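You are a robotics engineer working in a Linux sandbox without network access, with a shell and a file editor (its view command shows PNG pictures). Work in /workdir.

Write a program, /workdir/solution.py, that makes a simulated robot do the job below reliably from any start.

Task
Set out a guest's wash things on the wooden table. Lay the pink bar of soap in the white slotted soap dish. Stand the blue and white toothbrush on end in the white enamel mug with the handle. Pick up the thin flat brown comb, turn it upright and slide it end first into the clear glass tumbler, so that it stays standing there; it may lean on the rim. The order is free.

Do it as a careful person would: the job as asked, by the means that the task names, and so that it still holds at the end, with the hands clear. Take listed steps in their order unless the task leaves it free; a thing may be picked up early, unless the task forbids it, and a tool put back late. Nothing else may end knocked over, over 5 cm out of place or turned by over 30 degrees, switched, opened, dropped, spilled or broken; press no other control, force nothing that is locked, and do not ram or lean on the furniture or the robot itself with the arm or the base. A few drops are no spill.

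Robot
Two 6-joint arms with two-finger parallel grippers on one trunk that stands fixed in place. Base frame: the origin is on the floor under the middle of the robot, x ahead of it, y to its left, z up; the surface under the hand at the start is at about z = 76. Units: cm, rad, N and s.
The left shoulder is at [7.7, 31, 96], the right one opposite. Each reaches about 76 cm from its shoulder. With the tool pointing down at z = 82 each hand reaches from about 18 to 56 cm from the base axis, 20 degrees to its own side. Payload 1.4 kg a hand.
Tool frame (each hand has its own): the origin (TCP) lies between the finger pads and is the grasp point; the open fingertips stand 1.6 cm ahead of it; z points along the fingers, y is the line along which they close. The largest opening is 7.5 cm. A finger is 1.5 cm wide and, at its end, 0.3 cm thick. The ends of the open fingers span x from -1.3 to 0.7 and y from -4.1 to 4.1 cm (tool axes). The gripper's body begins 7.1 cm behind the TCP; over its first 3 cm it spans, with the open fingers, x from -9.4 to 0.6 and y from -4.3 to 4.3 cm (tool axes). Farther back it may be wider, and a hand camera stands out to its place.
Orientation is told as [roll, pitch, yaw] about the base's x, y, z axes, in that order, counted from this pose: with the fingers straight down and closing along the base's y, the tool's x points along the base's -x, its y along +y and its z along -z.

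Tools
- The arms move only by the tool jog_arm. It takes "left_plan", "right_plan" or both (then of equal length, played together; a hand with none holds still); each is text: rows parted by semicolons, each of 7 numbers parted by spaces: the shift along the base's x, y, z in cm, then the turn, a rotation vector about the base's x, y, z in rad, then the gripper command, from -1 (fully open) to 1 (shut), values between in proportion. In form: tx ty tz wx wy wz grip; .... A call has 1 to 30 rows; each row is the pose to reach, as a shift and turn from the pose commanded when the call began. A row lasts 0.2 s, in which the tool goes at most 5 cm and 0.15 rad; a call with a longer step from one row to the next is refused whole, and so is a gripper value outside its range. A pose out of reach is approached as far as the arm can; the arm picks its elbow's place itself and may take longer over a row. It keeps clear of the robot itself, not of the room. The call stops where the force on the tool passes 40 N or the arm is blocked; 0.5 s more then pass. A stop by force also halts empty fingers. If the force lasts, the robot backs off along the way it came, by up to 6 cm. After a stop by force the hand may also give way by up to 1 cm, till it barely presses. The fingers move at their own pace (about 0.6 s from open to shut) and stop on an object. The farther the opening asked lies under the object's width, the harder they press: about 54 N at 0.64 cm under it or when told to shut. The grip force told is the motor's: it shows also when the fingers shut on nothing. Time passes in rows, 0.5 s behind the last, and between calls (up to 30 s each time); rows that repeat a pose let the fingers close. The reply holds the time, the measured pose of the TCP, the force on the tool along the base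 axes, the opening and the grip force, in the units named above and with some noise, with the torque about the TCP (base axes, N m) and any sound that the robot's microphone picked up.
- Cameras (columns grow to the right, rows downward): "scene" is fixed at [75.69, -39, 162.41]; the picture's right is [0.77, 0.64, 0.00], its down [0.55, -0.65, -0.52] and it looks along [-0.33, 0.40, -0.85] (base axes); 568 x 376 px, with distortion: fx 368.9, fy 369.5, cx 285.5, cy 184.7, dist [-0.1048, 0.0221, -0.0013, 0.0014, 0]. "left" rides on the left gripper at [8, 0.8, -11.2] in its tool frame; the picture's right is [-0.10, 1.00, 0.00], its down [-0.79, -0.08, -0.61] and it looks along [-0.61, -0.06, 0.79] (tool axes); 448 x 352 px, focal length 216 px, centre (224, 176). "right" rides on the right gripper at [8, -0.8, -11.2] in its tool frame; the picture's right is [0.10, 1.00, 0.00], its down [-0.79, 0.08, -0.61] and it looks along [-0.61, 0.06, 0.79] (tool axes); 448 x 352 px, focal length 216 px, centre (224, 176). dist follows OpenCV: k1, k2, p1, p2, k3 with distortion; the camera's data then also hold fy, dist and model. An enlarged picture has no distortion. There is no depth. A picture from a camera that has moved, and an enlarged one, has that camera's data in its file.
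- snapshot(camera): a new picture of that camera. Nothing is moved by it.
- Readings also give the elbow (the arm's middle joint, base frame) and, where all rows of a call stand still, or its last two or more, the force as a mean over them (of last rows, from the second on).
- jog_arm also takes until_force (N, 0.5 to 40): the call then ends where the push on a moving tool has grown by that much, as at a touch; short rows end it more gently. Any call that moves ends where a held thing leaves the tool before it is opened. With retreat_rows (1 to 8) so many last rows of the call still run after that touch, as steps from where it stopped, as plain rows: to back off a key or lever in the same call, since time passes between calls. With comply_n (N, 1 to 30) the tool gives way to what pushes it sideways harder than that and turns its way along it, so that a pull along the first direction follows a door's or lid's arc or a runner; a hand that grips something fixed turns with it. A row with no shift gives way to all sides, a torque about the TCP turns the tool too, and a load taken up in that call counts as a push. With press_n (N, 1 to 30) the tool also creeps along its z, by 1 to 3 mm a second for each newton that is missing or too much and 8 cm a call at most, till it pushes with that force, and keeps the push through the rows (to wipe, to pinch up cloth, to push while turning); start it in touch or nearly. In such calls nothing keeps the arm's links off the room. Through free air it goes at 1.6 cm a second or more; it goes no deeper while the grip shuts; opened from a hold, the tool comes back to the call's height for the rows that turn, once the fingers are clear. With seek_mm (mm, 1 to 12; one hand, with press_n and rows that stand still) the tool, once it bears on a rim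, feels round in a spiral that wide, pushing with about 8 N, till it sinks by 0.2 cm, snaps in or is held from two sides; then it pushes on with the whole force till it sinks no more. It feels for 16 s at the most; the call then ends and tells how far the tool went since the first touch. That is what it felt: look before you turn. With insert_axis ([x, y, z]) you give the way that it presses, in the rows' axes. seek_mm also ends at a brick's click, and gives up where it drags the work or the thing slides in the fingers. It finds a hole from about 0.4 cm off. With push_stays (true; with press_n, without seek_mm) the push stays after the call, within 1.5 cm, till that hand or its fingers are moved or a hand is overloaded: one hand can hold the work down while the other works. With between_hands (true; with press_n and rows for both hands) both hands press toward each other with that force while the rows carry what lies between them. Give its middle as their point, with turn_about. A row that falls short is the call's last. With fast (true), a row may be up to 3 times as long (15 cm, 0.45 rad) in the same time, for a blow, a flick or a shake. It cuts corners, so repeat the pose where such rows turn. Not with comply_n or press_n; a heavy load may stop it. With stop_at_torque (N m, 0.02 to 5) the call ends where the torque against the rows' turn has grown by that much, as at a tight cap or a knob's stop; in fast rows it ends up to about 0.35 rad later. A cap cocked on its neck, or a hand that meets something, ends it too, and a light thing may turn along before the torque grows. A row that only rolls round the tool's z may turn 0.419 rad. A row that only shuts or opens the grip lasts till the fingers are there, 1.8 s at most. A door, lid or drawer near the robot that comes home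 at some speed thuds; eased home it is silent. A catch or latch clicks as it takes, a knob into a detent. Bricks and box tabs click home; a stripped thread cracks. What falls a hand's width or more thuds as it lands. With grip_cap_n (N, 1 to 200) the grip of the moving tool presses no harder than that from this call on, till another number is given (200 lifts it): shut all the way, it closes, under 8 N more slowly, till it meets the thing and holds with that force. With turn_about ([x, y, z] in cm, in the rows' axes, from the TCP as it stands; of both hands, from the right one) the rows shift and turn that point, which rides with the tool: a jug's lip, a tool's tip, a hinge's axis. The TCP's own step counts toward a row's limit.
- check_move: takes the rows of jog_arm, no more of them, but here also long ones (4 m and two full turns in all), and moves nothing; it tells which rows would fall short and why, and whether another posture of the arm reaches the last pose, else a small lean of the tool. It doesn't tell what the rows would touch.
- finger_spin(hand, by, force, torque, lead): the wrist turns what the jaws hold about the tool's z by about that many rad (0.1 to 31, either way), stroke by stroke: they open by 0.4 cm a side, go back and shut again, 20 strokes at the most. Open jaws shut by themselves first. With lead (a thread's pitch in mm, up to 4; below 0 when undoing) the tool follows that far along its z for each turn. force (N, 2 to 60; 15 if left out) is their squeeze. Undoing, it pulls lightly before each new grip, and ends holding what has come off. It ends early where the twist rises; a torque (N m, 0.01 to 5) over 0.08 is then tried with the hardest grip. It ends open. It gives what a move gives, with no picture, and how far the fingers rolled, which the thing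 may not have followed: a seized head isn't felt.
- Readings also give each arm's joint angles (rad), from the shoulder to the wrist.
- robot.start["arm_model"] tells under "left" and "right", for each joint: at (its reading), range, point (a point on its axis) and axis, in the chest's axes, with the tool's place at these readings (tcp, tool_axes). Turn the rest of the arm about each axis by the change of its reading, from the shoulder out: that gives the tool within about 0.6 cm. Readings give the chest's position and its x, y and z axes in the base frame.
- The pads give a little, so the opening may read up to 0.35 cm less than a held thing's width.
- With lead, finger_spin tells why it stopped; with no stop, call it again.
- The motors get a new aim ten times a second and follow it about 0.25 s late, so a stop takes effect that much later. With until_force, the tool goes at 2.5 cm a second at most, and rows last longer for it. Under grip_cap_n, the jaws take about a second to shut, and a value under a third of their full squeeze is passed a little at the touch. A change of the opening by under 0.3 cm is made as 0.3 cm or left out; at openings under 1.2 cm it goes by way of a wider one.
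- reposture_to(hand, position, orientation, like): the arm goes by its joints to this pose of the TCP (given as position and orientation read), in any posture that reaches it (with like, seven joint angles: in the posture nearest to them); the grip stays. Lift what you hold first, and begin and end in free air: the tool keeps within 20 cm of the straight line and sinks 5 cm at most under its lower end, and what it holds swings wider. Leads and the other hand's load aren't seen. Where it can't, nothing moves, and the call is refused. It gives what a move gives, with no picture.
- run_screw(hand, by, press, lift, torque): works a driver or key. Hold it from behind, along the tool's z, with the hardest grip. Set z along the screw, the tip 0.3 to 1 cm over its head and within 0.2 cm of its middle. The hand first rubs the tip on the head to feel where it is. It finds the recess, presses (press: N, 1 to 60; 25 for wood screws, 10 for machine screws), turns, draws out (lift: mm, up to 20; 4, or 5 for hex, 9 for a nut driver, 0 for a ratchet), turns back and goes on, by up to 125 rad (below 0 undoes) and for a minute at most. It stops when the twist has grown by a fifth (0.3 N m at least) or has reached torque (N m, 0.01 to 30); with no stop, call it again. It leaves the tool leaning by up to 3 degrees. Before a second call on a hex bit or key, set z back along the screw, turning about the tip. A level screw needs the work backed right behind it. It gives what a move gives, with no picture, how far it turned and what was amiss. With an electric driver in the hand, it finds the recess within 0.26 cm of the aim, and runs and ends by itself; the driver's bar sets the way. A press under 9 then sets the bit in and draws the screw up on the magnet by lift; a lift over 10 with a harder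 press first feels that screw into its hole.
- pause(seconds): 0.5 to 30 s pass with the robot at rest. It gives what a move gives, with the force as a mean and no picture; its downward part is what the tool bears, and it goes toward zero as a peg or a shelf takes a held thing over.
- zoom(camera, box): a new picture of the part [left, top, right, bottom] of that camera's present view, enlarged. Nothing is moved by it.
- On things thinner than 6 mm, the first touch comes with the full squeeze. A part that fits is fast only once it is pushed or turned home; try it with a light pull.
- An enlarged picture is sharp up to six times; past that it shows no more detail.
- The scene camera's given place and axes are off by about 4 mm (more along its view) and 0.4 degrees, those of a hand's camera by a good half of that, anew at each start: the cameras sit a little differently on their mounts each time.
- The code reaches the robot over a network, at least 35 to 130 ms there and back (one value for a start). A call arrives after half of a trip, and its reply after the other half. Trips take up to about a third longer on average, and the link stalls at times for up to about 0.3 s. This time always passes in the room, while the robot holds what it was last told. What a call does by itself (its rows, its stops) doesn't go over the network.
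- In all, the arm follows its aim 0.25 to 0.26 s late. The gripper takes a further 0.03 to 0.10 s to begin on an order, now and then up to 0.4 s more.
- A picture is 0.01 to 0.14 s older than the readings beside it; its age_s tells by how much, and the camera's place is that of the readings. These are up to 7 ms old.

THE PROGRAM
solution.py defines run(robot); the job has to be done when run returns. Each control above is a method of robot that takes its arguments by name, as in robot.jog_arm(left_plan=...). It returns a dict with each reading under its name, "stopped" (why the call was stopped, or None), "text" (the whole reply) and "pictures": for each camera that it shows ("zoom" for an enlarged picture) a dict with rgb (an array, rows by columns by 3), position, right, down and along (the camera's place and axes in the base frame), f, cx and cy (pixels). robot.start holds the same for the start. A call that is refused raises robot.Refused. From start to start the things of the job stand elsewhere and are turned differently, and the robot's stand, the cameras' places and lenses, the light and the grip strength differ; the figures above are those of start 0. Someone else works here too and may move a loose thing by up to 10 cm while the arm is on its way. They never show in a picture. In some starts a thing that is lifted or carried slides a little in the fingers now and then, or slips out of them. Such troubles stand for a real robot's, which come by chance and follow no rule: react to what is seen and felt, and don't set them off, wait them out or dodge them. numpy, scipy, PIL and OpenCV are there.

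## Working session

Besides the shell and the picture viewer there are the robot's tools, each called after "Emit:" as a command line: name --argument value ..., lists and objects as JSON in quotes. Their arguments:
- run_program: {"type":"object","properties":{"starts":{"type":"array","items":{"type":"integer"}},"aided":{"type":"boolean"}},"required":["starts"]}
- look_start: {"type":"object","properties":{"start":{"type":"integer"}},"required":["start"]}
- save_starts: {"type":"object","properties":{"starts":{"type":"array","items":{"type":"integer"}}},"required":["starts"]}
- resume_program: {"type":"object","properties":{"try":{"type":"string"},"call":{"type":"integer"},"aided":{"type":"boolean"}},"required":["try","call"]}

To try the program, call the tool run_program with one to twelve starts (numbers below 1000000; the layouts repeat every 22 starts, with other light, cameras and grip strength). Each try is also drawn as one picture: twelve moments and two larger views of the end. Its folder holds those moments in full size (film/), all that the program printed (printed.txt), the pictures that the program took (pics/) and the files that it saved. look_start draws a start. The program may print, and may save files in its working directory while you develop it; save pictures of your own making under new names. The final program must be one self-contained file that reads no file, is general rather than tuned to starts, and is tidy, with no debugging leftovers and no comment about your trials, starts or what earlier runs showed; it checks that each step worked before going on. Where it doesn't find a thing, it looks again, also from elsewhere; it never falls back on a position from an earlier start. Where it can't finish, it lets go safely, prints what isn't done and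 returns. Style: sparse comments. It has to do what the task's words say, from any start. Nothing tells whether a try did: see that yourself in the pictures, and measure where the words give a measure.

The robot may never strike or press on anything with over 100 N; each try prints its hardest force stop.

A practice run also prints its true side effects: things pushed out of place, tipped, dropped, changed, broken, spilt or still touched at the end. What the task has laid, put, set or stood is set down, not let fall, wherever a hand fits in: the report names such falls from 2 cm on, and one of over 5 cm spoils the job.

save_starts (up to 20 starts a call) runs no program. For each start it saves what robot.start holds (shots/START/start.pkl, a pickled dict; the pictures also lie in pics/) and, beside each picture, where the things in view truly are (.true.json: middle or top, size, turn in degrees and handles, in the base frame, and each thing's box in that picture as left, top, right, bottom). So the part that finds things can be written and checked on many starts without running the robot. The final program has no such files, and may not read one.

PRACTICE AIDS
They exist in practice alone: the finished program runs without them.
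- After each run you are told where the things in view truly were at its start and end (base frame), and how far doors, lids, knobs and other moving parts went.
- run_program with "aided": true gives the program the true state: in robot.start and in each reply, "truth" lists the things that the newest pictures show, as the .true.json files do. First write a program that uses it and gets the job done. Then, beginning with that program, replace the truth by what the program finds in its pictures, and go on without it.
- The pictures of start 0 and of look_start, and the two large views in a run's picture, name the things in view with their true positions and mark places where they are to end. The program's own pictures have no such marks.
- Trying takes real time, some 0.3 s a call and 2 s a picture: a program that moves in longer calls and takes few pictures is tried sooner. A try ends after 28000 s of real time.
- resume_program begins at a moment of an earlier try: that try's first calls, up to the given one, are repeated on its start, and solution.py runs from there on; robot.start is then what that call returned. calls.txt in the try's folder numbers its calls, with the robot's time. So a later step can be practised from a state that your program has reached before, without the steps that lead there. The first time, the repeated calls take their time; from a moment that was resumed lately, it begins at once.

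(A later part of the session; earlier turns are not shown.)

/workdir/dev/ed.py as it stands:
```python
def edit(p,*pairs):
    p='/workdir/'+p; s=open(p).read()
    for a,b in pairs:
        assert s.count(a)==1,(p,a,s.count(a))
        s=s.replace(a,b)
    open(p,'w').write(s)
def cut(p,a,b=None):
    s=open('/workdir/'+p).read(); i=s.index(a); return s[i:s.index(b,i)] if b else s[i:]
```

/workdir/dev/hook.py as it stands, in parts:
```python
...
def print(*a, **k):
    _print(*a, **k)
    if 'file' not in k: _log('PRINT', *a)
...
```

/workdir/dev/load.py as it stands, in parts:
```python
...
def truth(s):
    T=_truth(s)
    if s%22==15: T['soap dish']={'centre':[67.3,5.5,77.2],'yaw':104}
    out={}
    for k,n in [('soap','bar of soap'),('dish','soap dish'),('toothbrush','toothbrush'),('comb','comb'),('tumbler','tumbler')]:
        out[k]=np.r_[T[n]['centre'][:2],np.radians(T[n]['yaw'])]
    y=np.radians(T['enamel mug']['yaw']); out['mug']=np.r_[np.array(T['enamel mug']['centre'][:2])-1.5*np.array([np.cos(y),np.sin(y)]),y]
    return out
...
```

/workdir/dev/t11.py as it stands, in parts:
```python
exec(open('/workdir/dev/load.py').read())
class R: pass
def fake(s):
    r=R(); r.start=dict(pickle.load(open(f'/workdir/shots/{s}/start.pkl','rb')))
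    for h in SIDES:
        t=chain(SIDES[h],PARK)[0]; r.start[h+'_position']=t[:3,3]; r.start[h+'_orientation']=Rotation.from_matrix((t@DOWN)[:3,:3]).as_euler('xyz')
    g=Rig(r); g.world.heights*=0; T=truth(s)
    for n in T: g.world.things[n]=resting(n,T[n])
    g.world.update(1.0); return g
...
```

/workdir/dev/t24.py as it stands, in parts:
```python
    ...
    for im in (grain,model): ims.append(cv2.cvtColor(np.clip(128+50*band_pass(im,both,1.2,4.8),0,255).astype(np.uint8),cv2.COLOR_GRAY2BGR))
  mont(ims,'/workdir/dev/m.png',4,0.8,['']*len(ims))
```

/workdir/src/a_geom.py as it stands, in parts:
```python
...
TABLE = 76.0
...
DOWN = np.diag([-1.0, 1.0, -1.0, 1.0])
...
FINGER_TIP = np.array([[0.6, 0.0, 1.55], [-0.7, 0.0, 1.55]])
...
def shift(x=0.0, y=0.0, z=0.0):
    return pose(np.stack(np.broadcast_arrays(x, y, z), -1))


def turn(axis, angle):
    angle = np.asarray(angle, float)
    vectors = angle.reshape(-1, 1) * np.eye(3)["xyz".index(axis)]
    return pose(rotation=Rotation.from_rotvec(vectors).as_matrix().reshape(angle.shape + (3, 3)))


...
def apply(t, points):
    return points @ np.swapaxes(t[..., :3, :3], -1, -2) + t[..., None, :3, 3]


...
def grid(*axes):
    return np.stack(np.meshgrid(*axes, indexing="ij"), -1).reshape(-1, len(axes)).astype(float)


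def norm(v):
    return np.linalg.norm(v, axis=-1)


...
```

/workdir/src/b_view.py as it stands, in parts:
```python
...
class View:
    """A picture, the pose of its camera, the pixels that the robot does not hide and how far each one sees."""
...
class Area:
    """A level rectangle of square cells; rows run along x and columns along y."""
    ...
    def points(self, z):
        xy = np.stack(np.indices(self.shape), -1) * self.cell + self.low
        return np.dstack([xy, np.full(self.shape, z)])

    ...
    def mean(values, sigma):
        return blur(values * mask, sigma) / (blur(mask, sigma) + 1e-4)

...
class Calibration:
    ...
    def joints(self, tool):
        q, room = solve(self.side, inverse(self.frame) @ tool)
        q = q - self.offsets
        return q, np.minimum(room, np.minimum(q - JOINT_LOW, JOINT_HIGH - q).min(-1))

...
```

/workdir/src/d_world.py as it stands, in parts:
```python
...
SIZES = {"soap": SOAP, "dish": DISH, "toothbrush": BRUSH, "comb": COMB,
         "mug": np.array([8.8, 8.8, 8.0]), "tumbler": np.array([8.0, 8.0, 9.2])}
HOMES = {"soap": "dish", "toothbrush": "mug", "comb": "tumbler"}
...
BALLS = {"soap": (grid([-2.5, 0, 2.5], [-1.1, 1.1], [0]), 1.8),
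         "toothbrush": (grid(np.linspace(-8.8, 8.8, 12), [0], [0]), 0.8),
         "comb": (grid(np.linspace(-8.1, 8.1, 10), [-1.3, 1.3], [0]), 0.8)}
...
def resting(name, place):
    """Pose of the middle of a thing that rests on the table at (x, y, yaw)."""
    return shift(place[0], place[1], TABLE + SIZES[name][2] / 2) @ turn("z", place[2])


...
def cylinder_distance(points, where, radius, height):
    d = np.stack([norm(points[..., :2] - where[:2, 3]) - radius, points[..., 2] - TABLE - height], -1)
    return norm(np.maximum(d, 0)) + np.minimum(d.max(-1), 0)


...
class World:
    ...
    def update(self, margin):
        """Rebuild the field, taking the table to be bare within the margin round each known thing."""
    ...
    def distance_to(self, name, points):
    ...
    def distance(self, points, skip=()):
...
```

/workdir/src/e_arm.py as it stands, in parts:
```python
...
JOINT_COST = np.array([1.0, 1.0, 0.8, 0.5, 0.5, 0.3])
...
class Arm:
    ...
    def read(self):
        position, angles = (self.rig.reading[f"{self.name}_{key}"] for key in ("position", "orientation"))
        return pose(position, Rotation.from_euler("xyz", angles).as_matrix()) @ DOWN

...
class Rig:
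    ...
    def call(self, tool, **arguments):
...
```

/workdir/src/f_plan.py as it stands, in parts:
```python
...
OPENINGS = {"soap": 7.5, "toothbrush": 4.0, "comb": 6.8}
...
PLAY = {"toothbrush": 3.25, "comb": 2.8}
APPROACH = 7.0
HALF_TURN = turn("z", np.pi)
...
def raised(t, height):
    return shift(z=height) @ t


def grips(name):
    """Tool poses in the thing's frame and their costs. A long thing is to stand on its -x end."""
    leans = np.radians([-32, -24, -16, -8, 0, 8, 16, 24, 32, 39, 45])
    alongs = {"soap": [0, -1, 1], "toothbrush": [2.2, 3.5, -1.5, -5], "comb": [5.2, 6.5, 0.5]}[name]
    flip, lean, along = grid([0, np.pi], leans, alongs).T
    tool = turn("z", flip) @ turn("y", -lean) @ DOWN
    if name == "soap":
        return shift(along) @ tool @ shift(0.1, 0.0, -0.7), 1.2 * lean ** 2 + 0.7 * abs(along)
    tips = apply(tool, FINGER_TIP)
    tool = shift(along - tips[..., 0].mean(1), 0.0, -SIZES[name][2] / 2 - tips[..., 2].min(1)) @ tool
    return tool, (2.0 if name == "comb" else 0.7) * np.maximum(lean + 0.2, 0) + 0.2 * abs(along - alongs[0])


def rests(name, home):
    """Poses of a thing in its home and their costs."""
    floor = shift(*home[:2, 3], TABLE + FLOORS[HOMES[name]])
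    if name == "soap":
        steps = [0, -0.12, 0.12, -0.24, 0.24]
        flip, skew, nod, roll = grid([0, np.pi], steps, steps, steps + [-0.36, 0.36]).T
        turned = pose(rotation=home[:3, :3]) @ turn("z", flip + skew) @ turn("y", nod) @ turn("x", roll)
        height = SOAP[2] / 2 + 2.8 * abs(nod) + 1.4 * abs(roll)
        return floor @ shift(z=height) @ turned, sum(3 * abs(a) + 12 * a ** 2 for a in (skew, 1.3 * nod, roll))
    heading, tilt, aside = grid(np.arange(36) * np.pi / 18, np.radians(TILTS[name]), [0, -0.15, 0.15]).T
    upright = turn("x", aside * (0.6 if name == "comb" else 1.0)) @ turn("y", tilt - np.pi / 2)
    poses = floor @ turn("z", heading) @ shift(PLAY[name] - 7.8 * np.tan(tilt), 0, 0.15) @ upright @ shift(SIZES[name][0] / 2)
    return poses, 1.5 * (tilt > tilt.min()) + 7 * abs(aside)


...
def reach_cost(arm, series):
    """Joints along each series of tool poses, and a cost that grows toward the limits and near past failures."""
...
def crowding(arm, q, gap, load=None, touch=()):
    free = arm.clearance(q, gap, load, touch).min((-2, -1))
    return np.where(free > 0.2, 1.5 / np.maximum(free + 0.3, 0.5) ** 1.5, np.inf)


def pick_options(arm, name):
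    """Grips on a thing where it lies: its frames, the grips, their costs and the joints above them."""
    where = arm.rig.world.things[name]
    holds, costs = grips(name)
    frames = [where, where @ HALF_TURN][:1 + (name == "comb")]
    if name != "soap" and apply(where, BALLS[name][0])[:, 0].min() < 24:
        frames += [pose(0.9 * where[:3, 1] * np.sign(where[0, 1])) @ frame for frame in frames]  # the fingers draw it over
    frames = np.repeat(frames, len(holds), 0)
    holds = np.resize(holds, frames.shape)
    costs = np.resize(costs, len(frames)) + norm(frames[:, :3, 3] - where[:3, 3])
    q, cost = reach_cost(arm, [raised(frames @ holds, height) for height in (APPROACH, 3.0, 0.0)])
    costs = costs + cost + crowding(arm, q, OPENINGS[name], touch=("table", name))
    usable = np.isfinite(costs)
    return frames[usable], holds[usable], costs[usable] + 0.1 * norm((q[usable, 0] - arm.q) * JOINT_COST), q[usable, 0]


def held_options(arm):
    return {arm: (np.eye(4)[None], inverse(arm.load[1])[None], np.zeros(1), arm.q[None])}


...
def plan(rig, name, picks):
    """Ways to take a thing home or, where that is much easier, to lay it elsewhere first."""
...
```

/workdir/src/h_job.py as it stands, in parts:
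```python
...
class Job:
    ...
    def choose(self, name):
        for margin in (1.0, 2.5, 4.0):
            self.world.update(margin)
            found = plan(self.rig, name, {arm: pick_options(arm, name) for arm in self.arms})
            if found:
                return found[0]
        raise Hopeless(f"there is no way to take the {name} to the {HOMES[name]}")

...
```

```bash
cd /workdir && cat dev/ed.py && nproc && cat > dev/t30.py <<'EOF'
exec(open('/workdir/dev/t11.py').read().split("if __name__")[0])
from multiprocessing import Pool
def cases(n=6):
    rng=np.random.default_rng(1); out=[]
    for s in range(22):
        g=fake(s); W=g.world
        for name in HOMES:
            k=0
            while k<n:
                a,b=W.things[name][:2,3],W.things[HOMES[name]][:2,3]
                p=a+(b-a)*rng.uniform(0.3,1.1)+rng.normal(size=2)*4
                place=np.r_[p,rng.uniform(0,6.28)]; P=resting(name,place); pts=apply(P,BALLS[name][0]); r=BALLS[name][1]
                ok=pts[:,0].min()>17.5
                for o in W.things:
                    if o==name: continue
                    d=cylinder_distance(pts,W.things[o],4.4,8) if o=='mug' else W.distance_to(o,pts)
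                    ok&=d.min()>r*0.8
                if ok: out.append((s,name,place)); k+=1
    return out
def one(c):
    s,name,place=c
    g=fake(s); g.world.top=g.world.area.points(0)[...,0]>22
    g.world.things[name]=resting(name,place)
    j=Job.__new__(Job); j.rig=g; j.world=g.world; j.arms=g.arms; j.things=g.world.things
    t=time.time()
    try: w=j.choose(name); r=(w.cost,w.home)
    except Trouble: r=None
    return r,time.time()-t
if __name__=='__main__':
    C=cases(int(sys.argv[1]))
    with Pool(os.cpu_count()) as p: R=p.map(one,C,1)
    for name in HOMES:
        rs=[r for c,r in zip(C,R) if c[1]==name]
        print(name,len(rs),'none',sum(r[0] is None for r in rs),'relay',sum(r[0] is not None and r[0][1] is None for r in rs),'tmax %.1f'%max(r[1] for r in rs))
    pickle.dump([c for c,r in zip(C,R) if r[0] is None],open('/workdir/dev/none.pkl','wb'))
EOF
time OMP_NUM_THREADS=1 OPENBLAS_NUM_THREADS=1 python3 dev/t30.py 4
```

```text
def edit(p,*pairs):
    p='/workdir/'+p; s=open(p).read()
    for a,b in pairs:
        assert s.count(a)==1,(p,a,s.count(a))
        s=s.replace(a,b)
    open(p,'w').write(s)
def cut(p,a,b=None):
    s=open('/workdir/'+p).read(); i=s.index(a); return s[i:s.index(b,i)] if b else s[i:]
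2
soap 88 none 17 relay 2 tmax 6.9
toothbrush 88 none 17 relay 23 tmax 2.1
comb 88 none 4 relay 5 tmax 5.2
real	1m20.806s
user	2m36.015s
sys	0m1.760s
```

```bash
cd /workdir && cat > dev/t31.py <<'EOF'
exec(open('/workdir/dev/t11.py').read().split("if __name__")[0])
C=pickle.load(open('/workdir/dev/none.pkl','rb'))
ims=[]
for s,name,place in C[:48]:
    g=fake(s); W=g.world; W.things[name]=resting(name,place); T=truth(s)
    A=Area(place[:2]-17,place[:2]+17,0.2)
    P=A.points(TABLE+0.2); im=np.full(P.shape[:2]+(3,),(180,140,90),np.uint8)
    im[P[...,0]<16.1]=40
    for o,c in (('mug',(200,200,200)),('tumbler',(120,200,220)),('dish',(255,255,255)),('soap',(255,150,180)),('comb',(90,50,20)),('toothbrush',(0,0,255))):
        im[W.distance_to(o,P)<0]=c
    im[cylinder_distance(P,W.things['mug'],4.4,8)<0]=255
    y=T['mug'][2]; im[norm(P[...,:2]-T['mug'][:2]-6*np.array([np.cos(y),np.sin(y)]))<1.2]=(255,0,0)
    im[W.distance_to(name,P)<0]=(0,160,0)
    im=np.ascontiguousarray(im[::-1,::-1]); cv2.putText(im,'%d %s %d,%d'%(s,name[:4],*place[:2]),(2,12),0,0.4,(0,0,0)); ims.append(np.pad(im,((2,2),(2,2),(0,0))))
h,w=min(i.shape[0] for i in ims),min(i.shape[1] for i in ims)
ims=[i[:h,:w] for i in ims]
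while len(ims)%8: ims.append(ims[0]*0)
cv2.imwrite('/workdir/dev/m.png',np.vstack([np.hstack(ims[k:k+8]) for k in range(0,len(ims),8)])[...,::-1])
EOF
python3 dev/t31.py
```

```text
(no output)
```

View /workdir/dev/m.png

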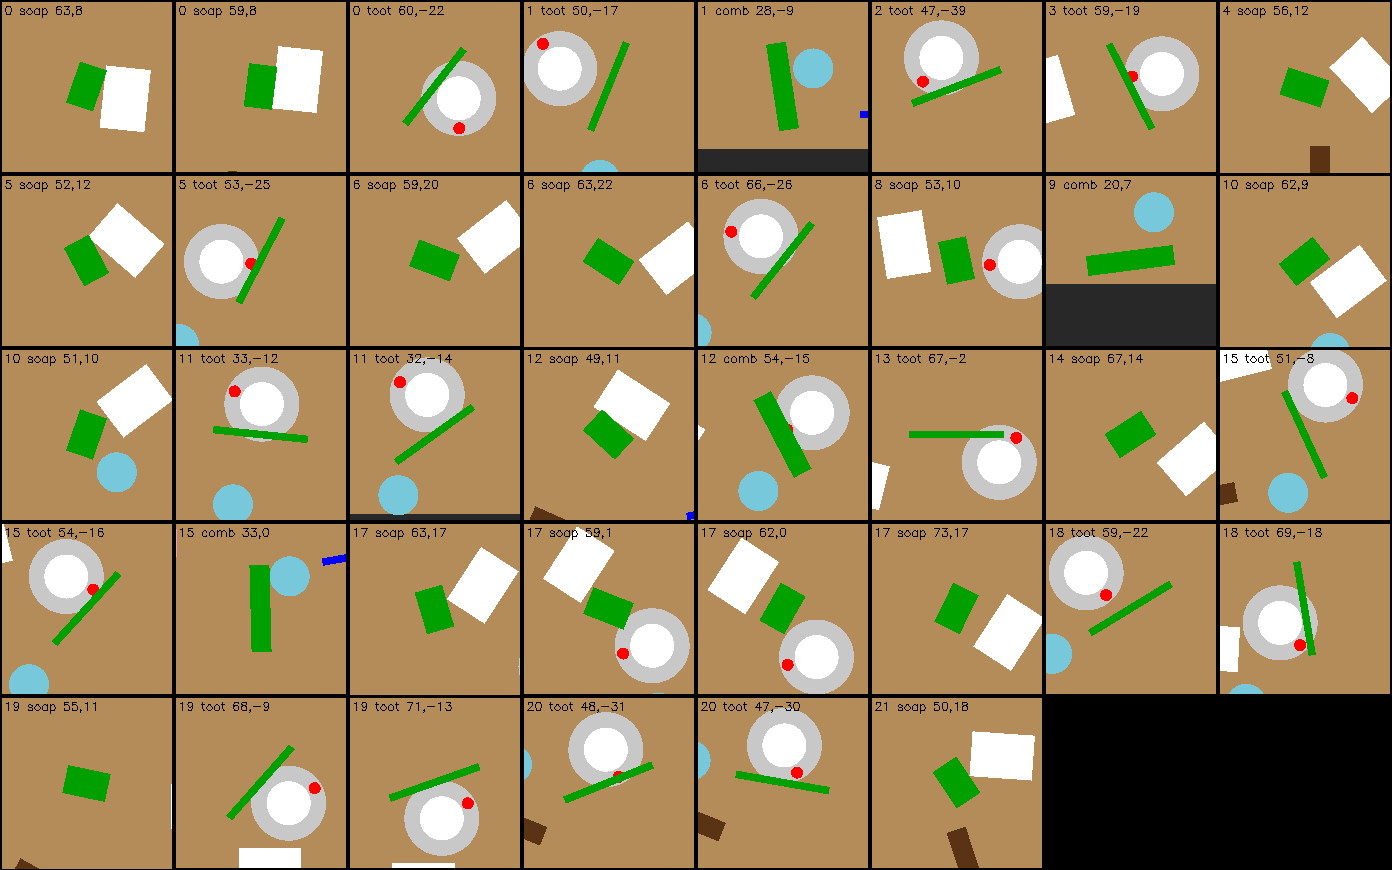

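```bash
cd /workdir && cp -r src dev/src_bak4 && cat > dev/e1.py <<'EOF'
exec(open('/workdir/dev/ed.py').read())
edit('src/f_plan.py',
(cut('src/f_plan.py','def grips(name):','def rests('),'''def grips(name, awkward):
    """Tool poses in the thing's frame and their costs. A long thing is to stand on its -x end."""
    leans = np.radians([-32, -24, -16, -8, 0, 8, 16, 24, 32, 39, 45])
    alongs = ALONGS[name] + SPARE_ALONGS[name] * awkward
    rolls = [0, -0.22, 0.22] if awkward and name != "comb" else [0]
    flip, lean, along, roll = grid([0, np.pi], leans, alongs, rolls).T
    tool = turn("x", roll) @ turn("z", flip) @ turn("y", -lean) @ DOWN
    if name == "soap":
        return shift(along, 0.0, abs(roll)) @ tool @ shift(0.1, 0.0, -0.7), 1.2 * lean ** 2 + 0.7 * abs(along) + 7 * abs(roll)
    tips = apply(tool, FINGER_TIP)
    tool = shift(along - tips[..., 0].mean(1), 0.0, 1.5 * abs(roll) - SIZES[name][2] / 2 - tips[..., 2].min(1)) @ tool
    return tool, (2.0 if name == "comb" else 0.7) * np.maximum(lean + 0.2, 0) + 0.2 * abs(along - alongs[0]) + 4 * abs(roll)


'''),
(cut('src/f_plan.py','def pick_options(','def held_options('),'''def pick_options(arm, name, awkward=False):
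    """Grips on a thing where it lies: its frames once the fingers have drawn it over, the grips, costs and joints."""
    world = arm.rig.world
    where, (points, radius), (holds, costs) = world.things[name], BALLS[name], grips(name, awkward)
    tight = name != "soap" and (awkward or apply(where, points)[:, 0].min() < 24)
    skews = np.array([0, -0.5, 0.5, -1, 1]) * SKEWS[name] if awkward else [0]
    flip, side, skew, index = grid([0, np.pi][:1 + (name == "comb")], [0, -0.9, 0.9][:1 + 2 * tight], skews, range(len(holds))).T
    holds, costs = holds[index.astype(int)], costs[index.astype(int)] + abs(side) + 4 * abs(skew)
    along = apply(holds, FINGER_TIP)[..., 0].mean(1)
    frames = where @ turn("z", flip) @ shift(along) @ turn("z", skew) @ shift(-along, side)
    q, cost = reach_cost(arm, [raised(frames @ holds, height) for height in (APPROACH, 3.0, 0.0)])
    room = world.distance(apply(np.r_[frames, [where]], points), ("table", name)).min(1)
    costs = np.where(room[:-1] > min(radius + 0.5, room[-1] - 0.2), costs + cost, np.inf)
    usable = np.isfinite(costs)
    costs[usable] += crowding(arm, q[usable], OPENINGS[name], touch=("table", name))
    costs += 0.1 * norm((q[:, 0] - arm.q) * JOINT_COST)
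    best = np.argsort(costs)[:min(np.isfinite(costs).sum(), 180)]
    return frames[best], holds[best], costs[best], q[best, 0]


'''),
('''APPROACH = 7.0''','''ALONGS = {"soap": [0, -1, 1], "toothbrush": [2.2, 3.5, -1.5, -5], "comb": [5.2, 6.5, 0.5]}
SPARE_ALONGS = {"soap": [-2, 2], "toothbrush": [-8, 6.5], "comb": [3, 7.7]}
SKEWS = {"soap": 0.36, "toothbrush": 0.6, "comb": 0.5}
APPROACH = 7.0'''))
edit('src/h_job.py',
('''        for margin in (1.0, 2.5, 4.0):
            self.world.update(margin)
            found = plan(self.rig, name, {arm: pick_options(arm, name) for arm in self.arms})
''','''        for margin, awkward in ((1.0, False), (2.5, False), (2.5, True), (4.0, True)):
            self.world.update(margin)
            found = plan(self.rig, name, {arm: pick_options(arm, name, awkward) for arm in self.arms})
'''))
EOF
python3 dev/e1.py && time OMP_NUM_THREADS=1 OPENBLAS_NUM_THREADS=1 python3 dev/t30.py 4 && python3 dev/t31.py
```

```text
soap 88 none 5 relay 4 tmax 4.9
toothbrush 88 none 3 relay 32 tmax 2.7
comb 88 none 0 relay 6 tmax 4.1
real	1m21.761s
user	2m37.693s
sys	0m2.380s
```

View /workdir/dev/m.png

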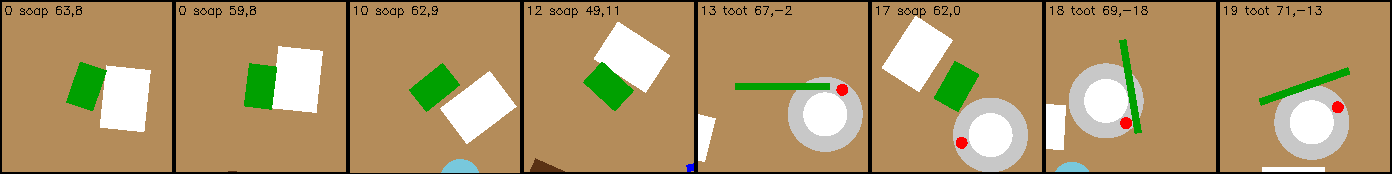

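```bash
cd /workdir && for r in runs/01[3-8]*; do [ -f $r/log.txt ] && grep -E "^  #.*held thing left" $r/log.txt | sed -E "s|^ *|$(basename $r) |; s/F=.*gap/gap/; s/\(.*//" ; done | cut -c1-170; cat src/c_find.py | sed -n 1,200p
```

```text
015_start16 #44 t79.7 l n7  d=[0.24 0.02 7.21] tool=[30.9  17.68 83.5 ] gap 0.86 gf 0 stopped in row 6 
015_start4 #115 t204.3 l n8  d=[0.14 0.23 8.3 ] tool=[40.43  9.83 83.85] gap 1.16 gf 0 stopped in row 8 
015_start4 #135 t234.0 l n8  d=[0.13 0.19 8.71] tool=[40.58 10.   83.7 ] gap 1.39 gf 0 stopped in row 8 
016_start21 #76 t125.9 r n8  d=[ 0.19 -0.02  8.43] tool=[ 40.81 -17.32  81.8 ] gap 0.00 gf 30 stopped in row 6 
016_start21 #96 t156.9 r n8  d=[ 0.15 -0.08  8.52] tool=[ 40.74 -17.23  83.15] gap 0.00 gf 40 stopped in row 7 
016_start6 #63 t111.3 l n7  d=[0.17 0.06 7.43] tool=[51.37 32.01 84.11] gap 0.81 gf 0 stopped in row 7 
016_start6 #138 t227.9 l n8  d=[ 0.21 -0.01  8.31] tool=[34.86 15.04 84.23] gap 1.95 gf 0 stopped in row 8 
016_start8 #115 t173.4 r n9  d=[-0.01 -2.17  8.69] tool=[ 27.64 -33.25  84.7 ] gap 0.00 gf 36 stopped in row 9 
016_start8 #165 t250.6 l n10  d=[3.27 0.4  8.16] tool=[32.41 18.35 82.18] gap 0.00 gf 46 stopped in row 8 
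018_start103 #109 t184.4 r n8  d=[ 0.3  -0.13  8.45] tool=[ 41.49 -30.45  84.07] gap 0.00 gf 39 stopped in row 8 
018_start103 #130 t212.2 r n8  d=[ 0.11 -0.06  8.72] tool=[ 41.11 -32.51  84.08] gap 0.00 gf 39 stopped in row 8 
018_start103 #188 t294.7 l n26  d=[  3.47 -23.67  16.64] tool=[41.49 12.68 98.87] gap 0.47 gf 0 stopped in row 15 
018_start115 #82 t126.1 r n18  d=[27.39 16.6  13.98] tool=[ 42.66 -14.11  96.51] gap 0.00 gf 44 stopped in row 11 
018_start121 #58 t98.3 l n8  d=[0.28 0.   7.48] tool=[38.16 20.74 84.8 ] gap 1.96 gf 0 stopped in row 8 
018_start6 #47 t77.5 l n7  d=[-0.06  0.01  7.33] tool=[57.02 31.97 83.99] gap 2.43 gf 0 stopped in row 7 
018_start8 #44 t79.6 l n7  d=[0.26 0.03 7.37] tool=[42.04 26.88 84.49] gap 3.02 gf 0 stopped in row 7 
018_start8 #120 t194.0 l n10  d=[2.91 0.08 8.36] tool=[32.17 18.01 84.42] gap 0.00 gf 46 stopped in row 10 

# ---------------------------------------------------------------- finding things

SOAP = np.array([8.7, 5.7, 3.0])
DISH = np.array([12.5, 9.0, 2.4])
COMB = np.array([17.5, 4.0, 0.4])
BRUSH = np.array([19.0, 1.5, 1.2])
WOOD = np.float32([1.0, 0.735, 0.42])


class Look:
    """Views from one camera at one moment, with the gains that give the wood its usual colour."""

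    def __init__(self, views, gains=None):
        self.views, self.gains = views, gains
        if gains is None:
            wood = np.concatenate([v.rgb[wood_mask(v.rgb) & (v.clear > 0)][::7] for v in views])
            colour = np.median(wood, 0) if len(wood) > 300 else 125 * WOOD
            self.gains = np.clip(WOOD * colour[0] / colour, 0.9, 1.1) / colour[0]


class Cues(dict):
    """Soft colour classes, edges and thin dark lines of a picture, each made when first asked for."""

    def __init__(self, rgb):
        super().__init__()
        self.rgb = blur(rgb, 0.8) + 0.02

    def __missing__(self, name):
        r, g, b = cv2.split(self.rgb)
        warmth, hue = (r - b) / r, (g - b) / np.maximum(r - b, 0.02)
        if name == "pink":
            value = ramp((b - g) / r, -0.1, -0.02) * ramp((r - g) / r, 0.1, 0.18) * ramp(g / r, 0.42, 0.52)
        elif name == "white":
            value = ramp(warmth, 0.3, 0.17) * ramp(g, 0.45, 0.7) * ramp(abs(g - r) / r, 0.22, 0.12)
        elif name == "blue":
            value = ramp((b - r) / b, 0.05, 0.28) * ramp((b - g) / b, 0.05, 0.18) * ramp(b, 0.12, 0.25)
        elif name == "brown":
            value = ramp(warmth, 0.53, 0.42) * ramp(warmth, 0.06, 0.16) * ramp(r, 1.15, 0.9) * ramp(hue, 0.85, 0.65)
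        elif name == "wood":
            value = ramp(warmth + 0.25 * ramp(r, 0.8, 1.2), 0.38, 0.52) * ramp(abs(hue - 0.55), 0.3, 0.2)
        else:
            kind, part = name.rsplit(" ", 1)
            a, c, floor = self.slopes(kind, r, g, b)
            size = np.hypot(a, c) + floor
            self[kind + " 0"], self[kind + " 1"] = a / size, c / size
            return self[name]
        self[name] = value
        return value

    @staticmethod
    def slopes(kind, r, g, b):
        if kind == "line":
            level = blur(np.log(r + g), 0.8)
            xx, yy, xy = (cv2.Sobel(level, -1, *order, scale=0.25) for order in ((0, 2), (2, 0), (1, 1)))
            darker = 2 * ramp(blur(r + g, 5), 0.45, 0.75) - 1  # a rim is lighter than a black ground
            return (xx - yy) * darker, 2 * xy * darker, 0.012
        level = {"pale edge": lambda: -np.log(b), "dull edge": lambda: np.log(np.maximum(r - b, 0) + 0.08),
                 "pink edge": lambda: (2 * g - r - b) / r}[kind]()
        return *(cv2.Sobel(blur(level, 0.8), -1, *order, scale=0.125) for order in ((0, 1), (1, 0))), 0.03


def outline(length, width, corner, count=72):
    """Evenly spread points on a rounded rectangle, and their outward normals."""
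    angles = np.concatenate([np.linspace(k, k + 1, 12) for k in range(4)] + [[4]]) * np.pi / 2
    signs = np.repeat([(1, 1), (-1, 1), (-1, -1), (1, -1), (1, 1)], [12, 12, 12, 12, 1], 0)
    dense = signs * [length / 2 - corner, width / 2 - corner] + corner * np.c_[np.cos(angles), np.sin(angles)]
    way = np.r_[0, np.cumsum(norm(np.diff(dense, axis=0)))]
    at = (np.arange(count) + 0.5) * way[-1] / count
    angles = np.interp(at, way, angles)
    return np.c_[np.interp(at, way, dense[:, 0]), np.interp(at, way, dense[:, 1])], np.c_[np.cos(angles), np.sin(angles)]


def patch(x0, x1, half_width):
    return grid(np.linspace(x0, x1, int((x1 - x0) / 0.45) + 2), np.linspace(-half_width, half_width, int(half_width / 0.3) + 2))


def circle(radius):
    return outline(2 * radius, 2 * radius, radius)


class Pattern:
    """What a thing looks like in the plane at its height: colour regions, and an edge or line round it."""

    def __init__(self, height, period, least, regions, contour=None):
        self.z, self.period, self.least = TABLE + height, period, least
        self.regions, self.contour = regions, contour

    def cue_names(self):
        names = {region[0] for region in self.regions}
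        return names | ({self.contour[0] + " 0", self.contour[0] + " 1"} if self.contour else set())

    def probes(self, yaw, with_contour=True):
        """(cue, points, weights) for the thing turned by yaw."""
        spin = np.array([[np.cos(yaw), np.sin(yaw)], [-np.sin(yaw), np.cos(yaw)]])
        out = [(cue, points @ spin, np.full(len(points), weight / len(points))) for cue, points, weight in self.regions]
        if self.contour and with_contour:
            kind, (points, normals), weight = self.contour
            angle = (np.arctan2(normals[:, 1], normals[:, 0]) + yaw) * (2 if kind == "line" else 1)
            out += [(f"{kind} {i}", points @ spin, part(angle) * weight / len(points))
                    for i, part in enumerate((np.cos, np.sin))]
        return out


def brush_pattern():
    beside = np.r_[patch(-9, 9, 0) + [0, 1.5], patch(-9, 9, 0) - [0, 1.5]]
    return Pattern(0.6, 2 * np.pi, 0.6, [
        ("blue", patch(-6.8, -0.4, 0.35), 0.6), ("white", np.r_[patch(-9.1, -7.6, 0.2), patch(0.5, 9, 0.1)], 0.4),
        ("blue", np.r_[beside, patch(-9.5, -7.6, 0.2), patch(0.5, 4, 0.1)], -0.8), ("white", beside, -0.3)])


PATTERNS = {
    "soap": Pattern(1.6, np.pi, 0.6, [("pink", patch(-3.5, 3.5, 2.1), 0.8), ("pink", outline(11.5, 8.5, 3.5)[0], -0.8)],
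                    ("pink edge", outline(8.8, 5.8, 2.0), 0.3)),
    "dish": Pattern(DISH[2], np.pi, 0.8, [("white", patch(-5, 5, 3.3), 0.5), ("pink", patch(-5, 5, 3.3), 0.45),
                                          ("white", outline(15.5, 12, 4)[0], -0.5)],
                    ("pale edge", outline(12.5, 9.0, 2.4), 0.7)),
    "toothbrush": brush_pattern(),
    "comb": Pattern(0.3, np.pi, 0.6, [("brown", patch(-8.2, 8.2, 1.5), 0.5), ("brown", outline(19.3, 5.8, 1)[0], -0.5)],
                    ("dull edge", outline(17.5, 3.9, 0.4), 0.7)),
    "mug": Pattern(7.9, 0, 0.62, [("white", circle(3.7)[0], 0.2), ("wood", circle(3.4)[0], -0.4),
                                  ("blue", np.r_[circle(3.2)[0], circle(5.4)[0]], -0.6)], ("line", circle(4.33), 1.0)),
    "tumbler": Pattern(9.1, 0, 0.42, [("white", circle(3.2)[0], -0.6), ("blue", circle(3.2)[0], -0.5)],
                       ("line", circle(3.89), 1.0)),
}


def evidence(pattern, looks, area):
    """The pattern's cues in its plane, averaged over the looks."""
    maps, total = dict.fromkeys(pattern.cue_names(), 0.0), 0.0
    for look in looks:
        rgb, sharp = area.flatten(look.views, pattern.z)
        cues, weight = Cues(rgb * look.gains), cv2.erode(sharp, disc(5))
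        maps = {name: value + cues[name] * weight for name, value in maps.items()}
        total = total + weight
    return {name: value / np.maximum(total, 0.5) for name, value in maps.items()}, total


def candidates(pattern, maps, area, count):
    """The best places (x, y, yaw) of a search over the whole area."""
    step = 3 if pattern.period else 1
    cell, yaws = area.cell * step, np.arange(0, pattern.period or 0.1, 0.105)
    small = {name: blur(value, 0.4 * step)[::step, ::step].copy() for name, value in maps.items()}
    half, scores = int((11.0 if pattern.period else 6.0) / cell), []
    for yaw in yaws:
        kernels = {}
        for cue, points, weights in pattern.probes(yaw, step == 1):
            index = np.round(points / cell).astype(int) + half
            np.add.at(kernels.setdefault(cue, np.zeros((2 * half + 1,) * 2, np.float32)), tuple(index.T), weights)
        scores.append(sum(cv2.filter2D(small[cue], -1, k, borderType=cv2.BORDER_CONSTANT) for cue, k in kernels.items()))
    best, which, out = np.max(scores, 0), np.argmax(scores, 0), []
    for _ in range(count):
        row, column = np.unravel_index(np.argmax(best), best.shape)
        out.append(np.r_[area.low + cell * np.array([row, column]), yaws[which[row, column]]])
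        cv2.circle(best, (int(column), int(row)), int(1.5 / cell), -9.0, -1)
    return out


def polish(pattern, maps, area, place):
    """Climb to the best score near a place."""
    for size in (0.25, 0.25, 0.1, 0.04):
        steps = grid(*[np.arange(-4, 5) * size] * 2)
        yaws = place[2] + (np.arange(-4, 5) * size / 7 if pattern.period else np.zeros(1))
        scores = np.array([sum(cv2.remap(maps[cue], area.pixels(points + (place[:2] + steps)[:, None]), None,
                                         cv2.INTER_LINEAR) @ weights for cue, points, weights in pattern.probes(yaw))
                           for yaw in yaws]) - 0.005 * norm(steps)
        i, j = np.unravel_index(np.argmax(scores), scores.shape)
        place = np.r_[place[:2] + steps[j], yaws[i]]
    return float(scores[i, j]), place


def search(name, looks, near=None, radius=20.0):
    """Score and place (x, y, yaw) of the best match for a thing that lies or stands on the table."""
    pattern = PATTERNS[name]
    low, high = np.array([13.0, -52.0]), np.array([80.0, 50.0])
    if near is not None:
        near = np.clip(near, low, high)
        low, high = np.maximum(near - radius, low), np.minimum(near + radius, high)
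    area = Area(low, high, 0.15)
    maps = evidence(pattern, looks, area)[0]
    return max((polish(pattern, maps, area, place) for place in candidates(pattern, maps, area, 4)),
               key=lambda found: found[0])
```

```bash
cd /workdir && ./build.sh && cat build.sh dev/sm.py && sed -n 85,90p runs/018_start115/calls.txt | cut -c1-120
```

```text
1758 solution.py
/dev/vda        252G  4.6G   77G   6% /
#!/bin/bash
cd /workdir
if [ "$1" = final ]; then cat src/*.py > solution.py; else cat src/*.py dev/hook.py $1 > solution.py; fi
python -m py_compile solution.py && wc -l solution.py; rm -rf __pycache__; df -h /workdir | tail -1
import sys,re,glob
# one-line-per-event summary of runs: only what is unusual
for r in sys.argv[1:]:
    L=open(r+'/log.txt').read().splitlines(); o=[]; last=''
    for l in L:
        l=re.sub(r' +',' ',l)
        m=re.match(r'(fit_in_hand|fit_in_home|fit_on_table|fit) (\w+) ([-\d.]+)',l)
        if l.startswith('plan'):
            p=l.split(); o.append('\n   %s %s'%(p[2][:4],'NONE' if p[3]=='NONE' else p[3]+p[4][0]+('>table' if 'None' in l else '')))
        elif m:
            k={'fit_in_hand':'H','fit_in_home':'C','fit_on_table':'T','fit':'R'}[m[1]]; s=k+m[3][-2:]
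            if k=='H':
                d=[float(v) for v in re.search(r'd=\[(.*?)\]',l)[1].split()]
                if max(map(abs,d[:3]))>0.8 or abs(d[4])>6: s+='(%.1f,%.1f,%.0f°)'%(d[0],d[2],d[4])
            if k=='C':
                t=re.search(r'tilt (\d+) \| true \(\[.*\], (\d+)',l); s+=('' if 'True' in l else 'x')+('(%s/%s)'%t.groups() if t and m[2]!='soap' else '')
            o.append(s)
        elif l.startswith('PRINT') and ' is in the ' not in l: o.append('«%s»'%re.sub(r'the (left|right) arm was stopped: stopped in|; the commanded.*|Trouble: ','',l[6:]))
        elif l.startswith('watch'): o.append('w')
        elif '!!' in l: o.append('!reach')
        elif 'Error' in l or l.startswith('route'): o.append(l)
    print(r[5:],' '.join(o))
85 129.0 s jog_arm
86 130.7 s jog_arm
87 134.5 s jog_arm
88 134.5 s zoom
89 134.7 s zoom
90 136.0 s jog_arm
```

Emit:
resume_program --try "018_start115" --call 87 --aided true

```text
start 115: the program crashed; ended at 134 s after 0 calls; force stops 0; side effects: none; picture: runs/019_start115/film.png
truly, at the start (base frame, cm): bar of soap middle [52.4, 23.5, 77.5], turned -154.0 degrees; soap dish top [56.8, 4.3, 77.0], turned -131.0 degrees; toothbrush middle [30.3, -32.0, 76.8], turned 143.0 degrees; comb middle [24.3, 3.6, 76.2], turned 68.0 degrees; tumbler middle [37.2, -9.4, 80.6], turned 51.0 degrees; enamel mug middle [53.6, -19.4, 80.0], turned -94.0 degrees; sponge middle [50.0, 42.0, 77.6]; nail brush middle [48.0, 54.0, 77.7], turned -15.0 degrees; wipes pack flap middle [37.7, -50.3, 79.7], turned to -0.0 degrees (shut 0.0, open 176.0); wipes pack middle [37.7, -50.4, 77.8], turned -170.0 degrees; wet wipe middle [37.8, -50.8, 78.3], its own corners [[45.8, -44.2, 78.3], [28.0, -47.2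, 78.3], [28.7, -50.9, 78.4], [46.4, -47.9, 78.4]], 66% lying open; soap dish middle [56.8, 4.3, 77.2], turned -131.0 degrees; waste tub middle [63.0, 60.0, 81.3], turned -90.0 degrees
truly, at the end (base frame, cm): bar of soap middle [56.4, 5.1, 78.4], turned -132.0 degrees; soap dish top [56.6, 4.5, 77.0], turned -131.0 degrees; toothbrush middle [39.6, -18.3, 76.8], turned 171.0 degrees; comb middle [24.3, 3.6, 76.2], turned 68.0 degrees; wipes pack flap middle [37.7, -50.3, 79.7], turned to -0.0 degrees (shut 0.0, open 176.0); wet wipe middle [37.8, -50.8, 78.3], its own corners [[45.8, -44.2, 78.3], [28.0, -47.2, 78.3], [28.7, -50.9, 78.4], [46.4, -47.9, 78.4]], 66% lying open; wipes pack middle [37.7, -50.4, 77.8], turned -170.0 degrees; nail brush middle [48.0, 54.0, 77.7], turned -15.0 degrees
truly, parts that move: wipes pack flap turns from 0 (shut) to 176 (open) degrees: -0 at the start, -0 to -0 on the way, -0 at the end; shampoo bottle lid turns from 0 (shut) to 150 (open) degrees: -0 at the start, -0 to -0 on the way, -0 at the end
Traceback (most recent call last):
  File "solution.py", line 1754, in run
    _run(robot)
    ~~~~^^^^^^^
  File "solution.py", line 1684, in run
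    Job(robot).run()
    ~~~^^^^^^^
  File "solution.py", line 1745, in _myinit
    _JOB[0] = self; _init(self, robot)
                    ~~~~~^^^^^^^^^^^^^
  File "solution.py", line 1330, in __init__
    self.rig = Rig(robot)
               ~~~^^^^^^^
  File "solution.py", line 1001, in __init__
    self.overview = View(robot.start["pictures"]["scene"])
                         ~~~~~~~~~~~~~~~~~~~~~~~^^^^^^^^^
KeyError: 'scene'
```

```bash
cd /workdir && cat > dev/e1.py <<'EOF'
exec(open('/workdir/dev/ed.py').read())
edit('src/e_arm.py',('View(robot.start["pictures"]["scene"])','View(self.call("snapshot", camera="scene")["pictures"]["scene"])'))
edit('dev/t11.py',('class R: pass','class R:\n    Refused=KeyError\n    def snapshot(s,camera): return s.start'))
EOF
python3 dev/e1.py && ./build.sh
```

```text
1758 solution.py
/dev/vda        252G  4.6G   77G   6% /
```

Emit:
resume_program --try "018_start115" --call 87 --aided true

```text
start 115: the program ran to its end; ended at 329 s after 123 calls; force stops 0; side effects: none; picture: runs/020_start115/film.png
truly, at the start (base frame, cm): bar of soap middle [52.4, 23.5, 77.5], turned -154.0 degrees; soap dish top [56.8, 4.3, 77.0], turned -131.0 degrees; toothbrush middle [30.3, -32.0, 76.8], turned 143.0 degrees; comb middle [24.3, 3.6, 76.2], turned 68.0 degrees; tumbler middle [37.2, -9.4, 80.6], turned 51.0 degrees; enamel mug middle [53.6, -19.4, 80.0], turned -94.0 degrees; sponge middle [50.0, 42.0, 77.6]; nail brush middle [48.0, 54.0, 77.7], turned -15.0 degrees; wipes pack flap middle [37.7, -50.3, 79.7], turned to -0.0 degrees (shut 0.0, open 176.0); wipes pack middle [37.7, -50.4, 77.8], turned -170.0 degrees; wet wipe middle [37.8, -50.8, 78.3], its own corners [[45.8, -44.2, 78.3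], [28.0, -47.2, 78.3], [28.7, -50.9, 78.4], [46.4, -47.9, 78.4]], 66% lying open; soap dish middle [56.8, 4.3, 77.2], turned -131.0 degrees; waste tub middle [63.0, 60.0, 81.3], turned -90.0 degrees
truly, at the end (base frame, cm): bar of soap middle [56.4, 5.1, 78.4], turned -132.0 degrees; soap dish top [56.6, 4.5, 77.0], turned -131.0 degrees; toothbrush middle [52.0, -19.9, 83.8], turned -131.0 degrees; mug top [53.7, -17.9, 76.4], turned -94.0 degrees; comb middle [38.8, -11.2, 84.6], turned -49.0 degrees; wipes pack flap middle [37.7, -50.3, 79.7], turned to -0.0 degrees (shut 0.0, open 176.0); wet wipe middle [37.8, -50.8, 78.3], its own corners [[45.8, -44.2, 78.3], [28.0, -47.2, 78.3], [28.7, -50.9, 78.4], [46.4, -47.9, 78.4]], 66% lying open; wipes pack middle [37.7, -50.4, 77.8], turned -170.0 degrees
truly, parts that move: wipes pack flap turns from 0 (shut) to 176 (open) degrees: -0 at the start, -0 to -0 on the way, -0 at the end; shampoo bottle lid turns from 0 (shut) to 150 (open) degrees: -0 at the start, -0 to -0 on the way, -0 at the end
Trouble: the left arm was stopped: stopped in row 8 (left hand): the held thing left the tool; the commanded pose is now the measured one.
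The soap is in the dish.
The toothbrush is in the mug.
The comb is in the tumbler.
```

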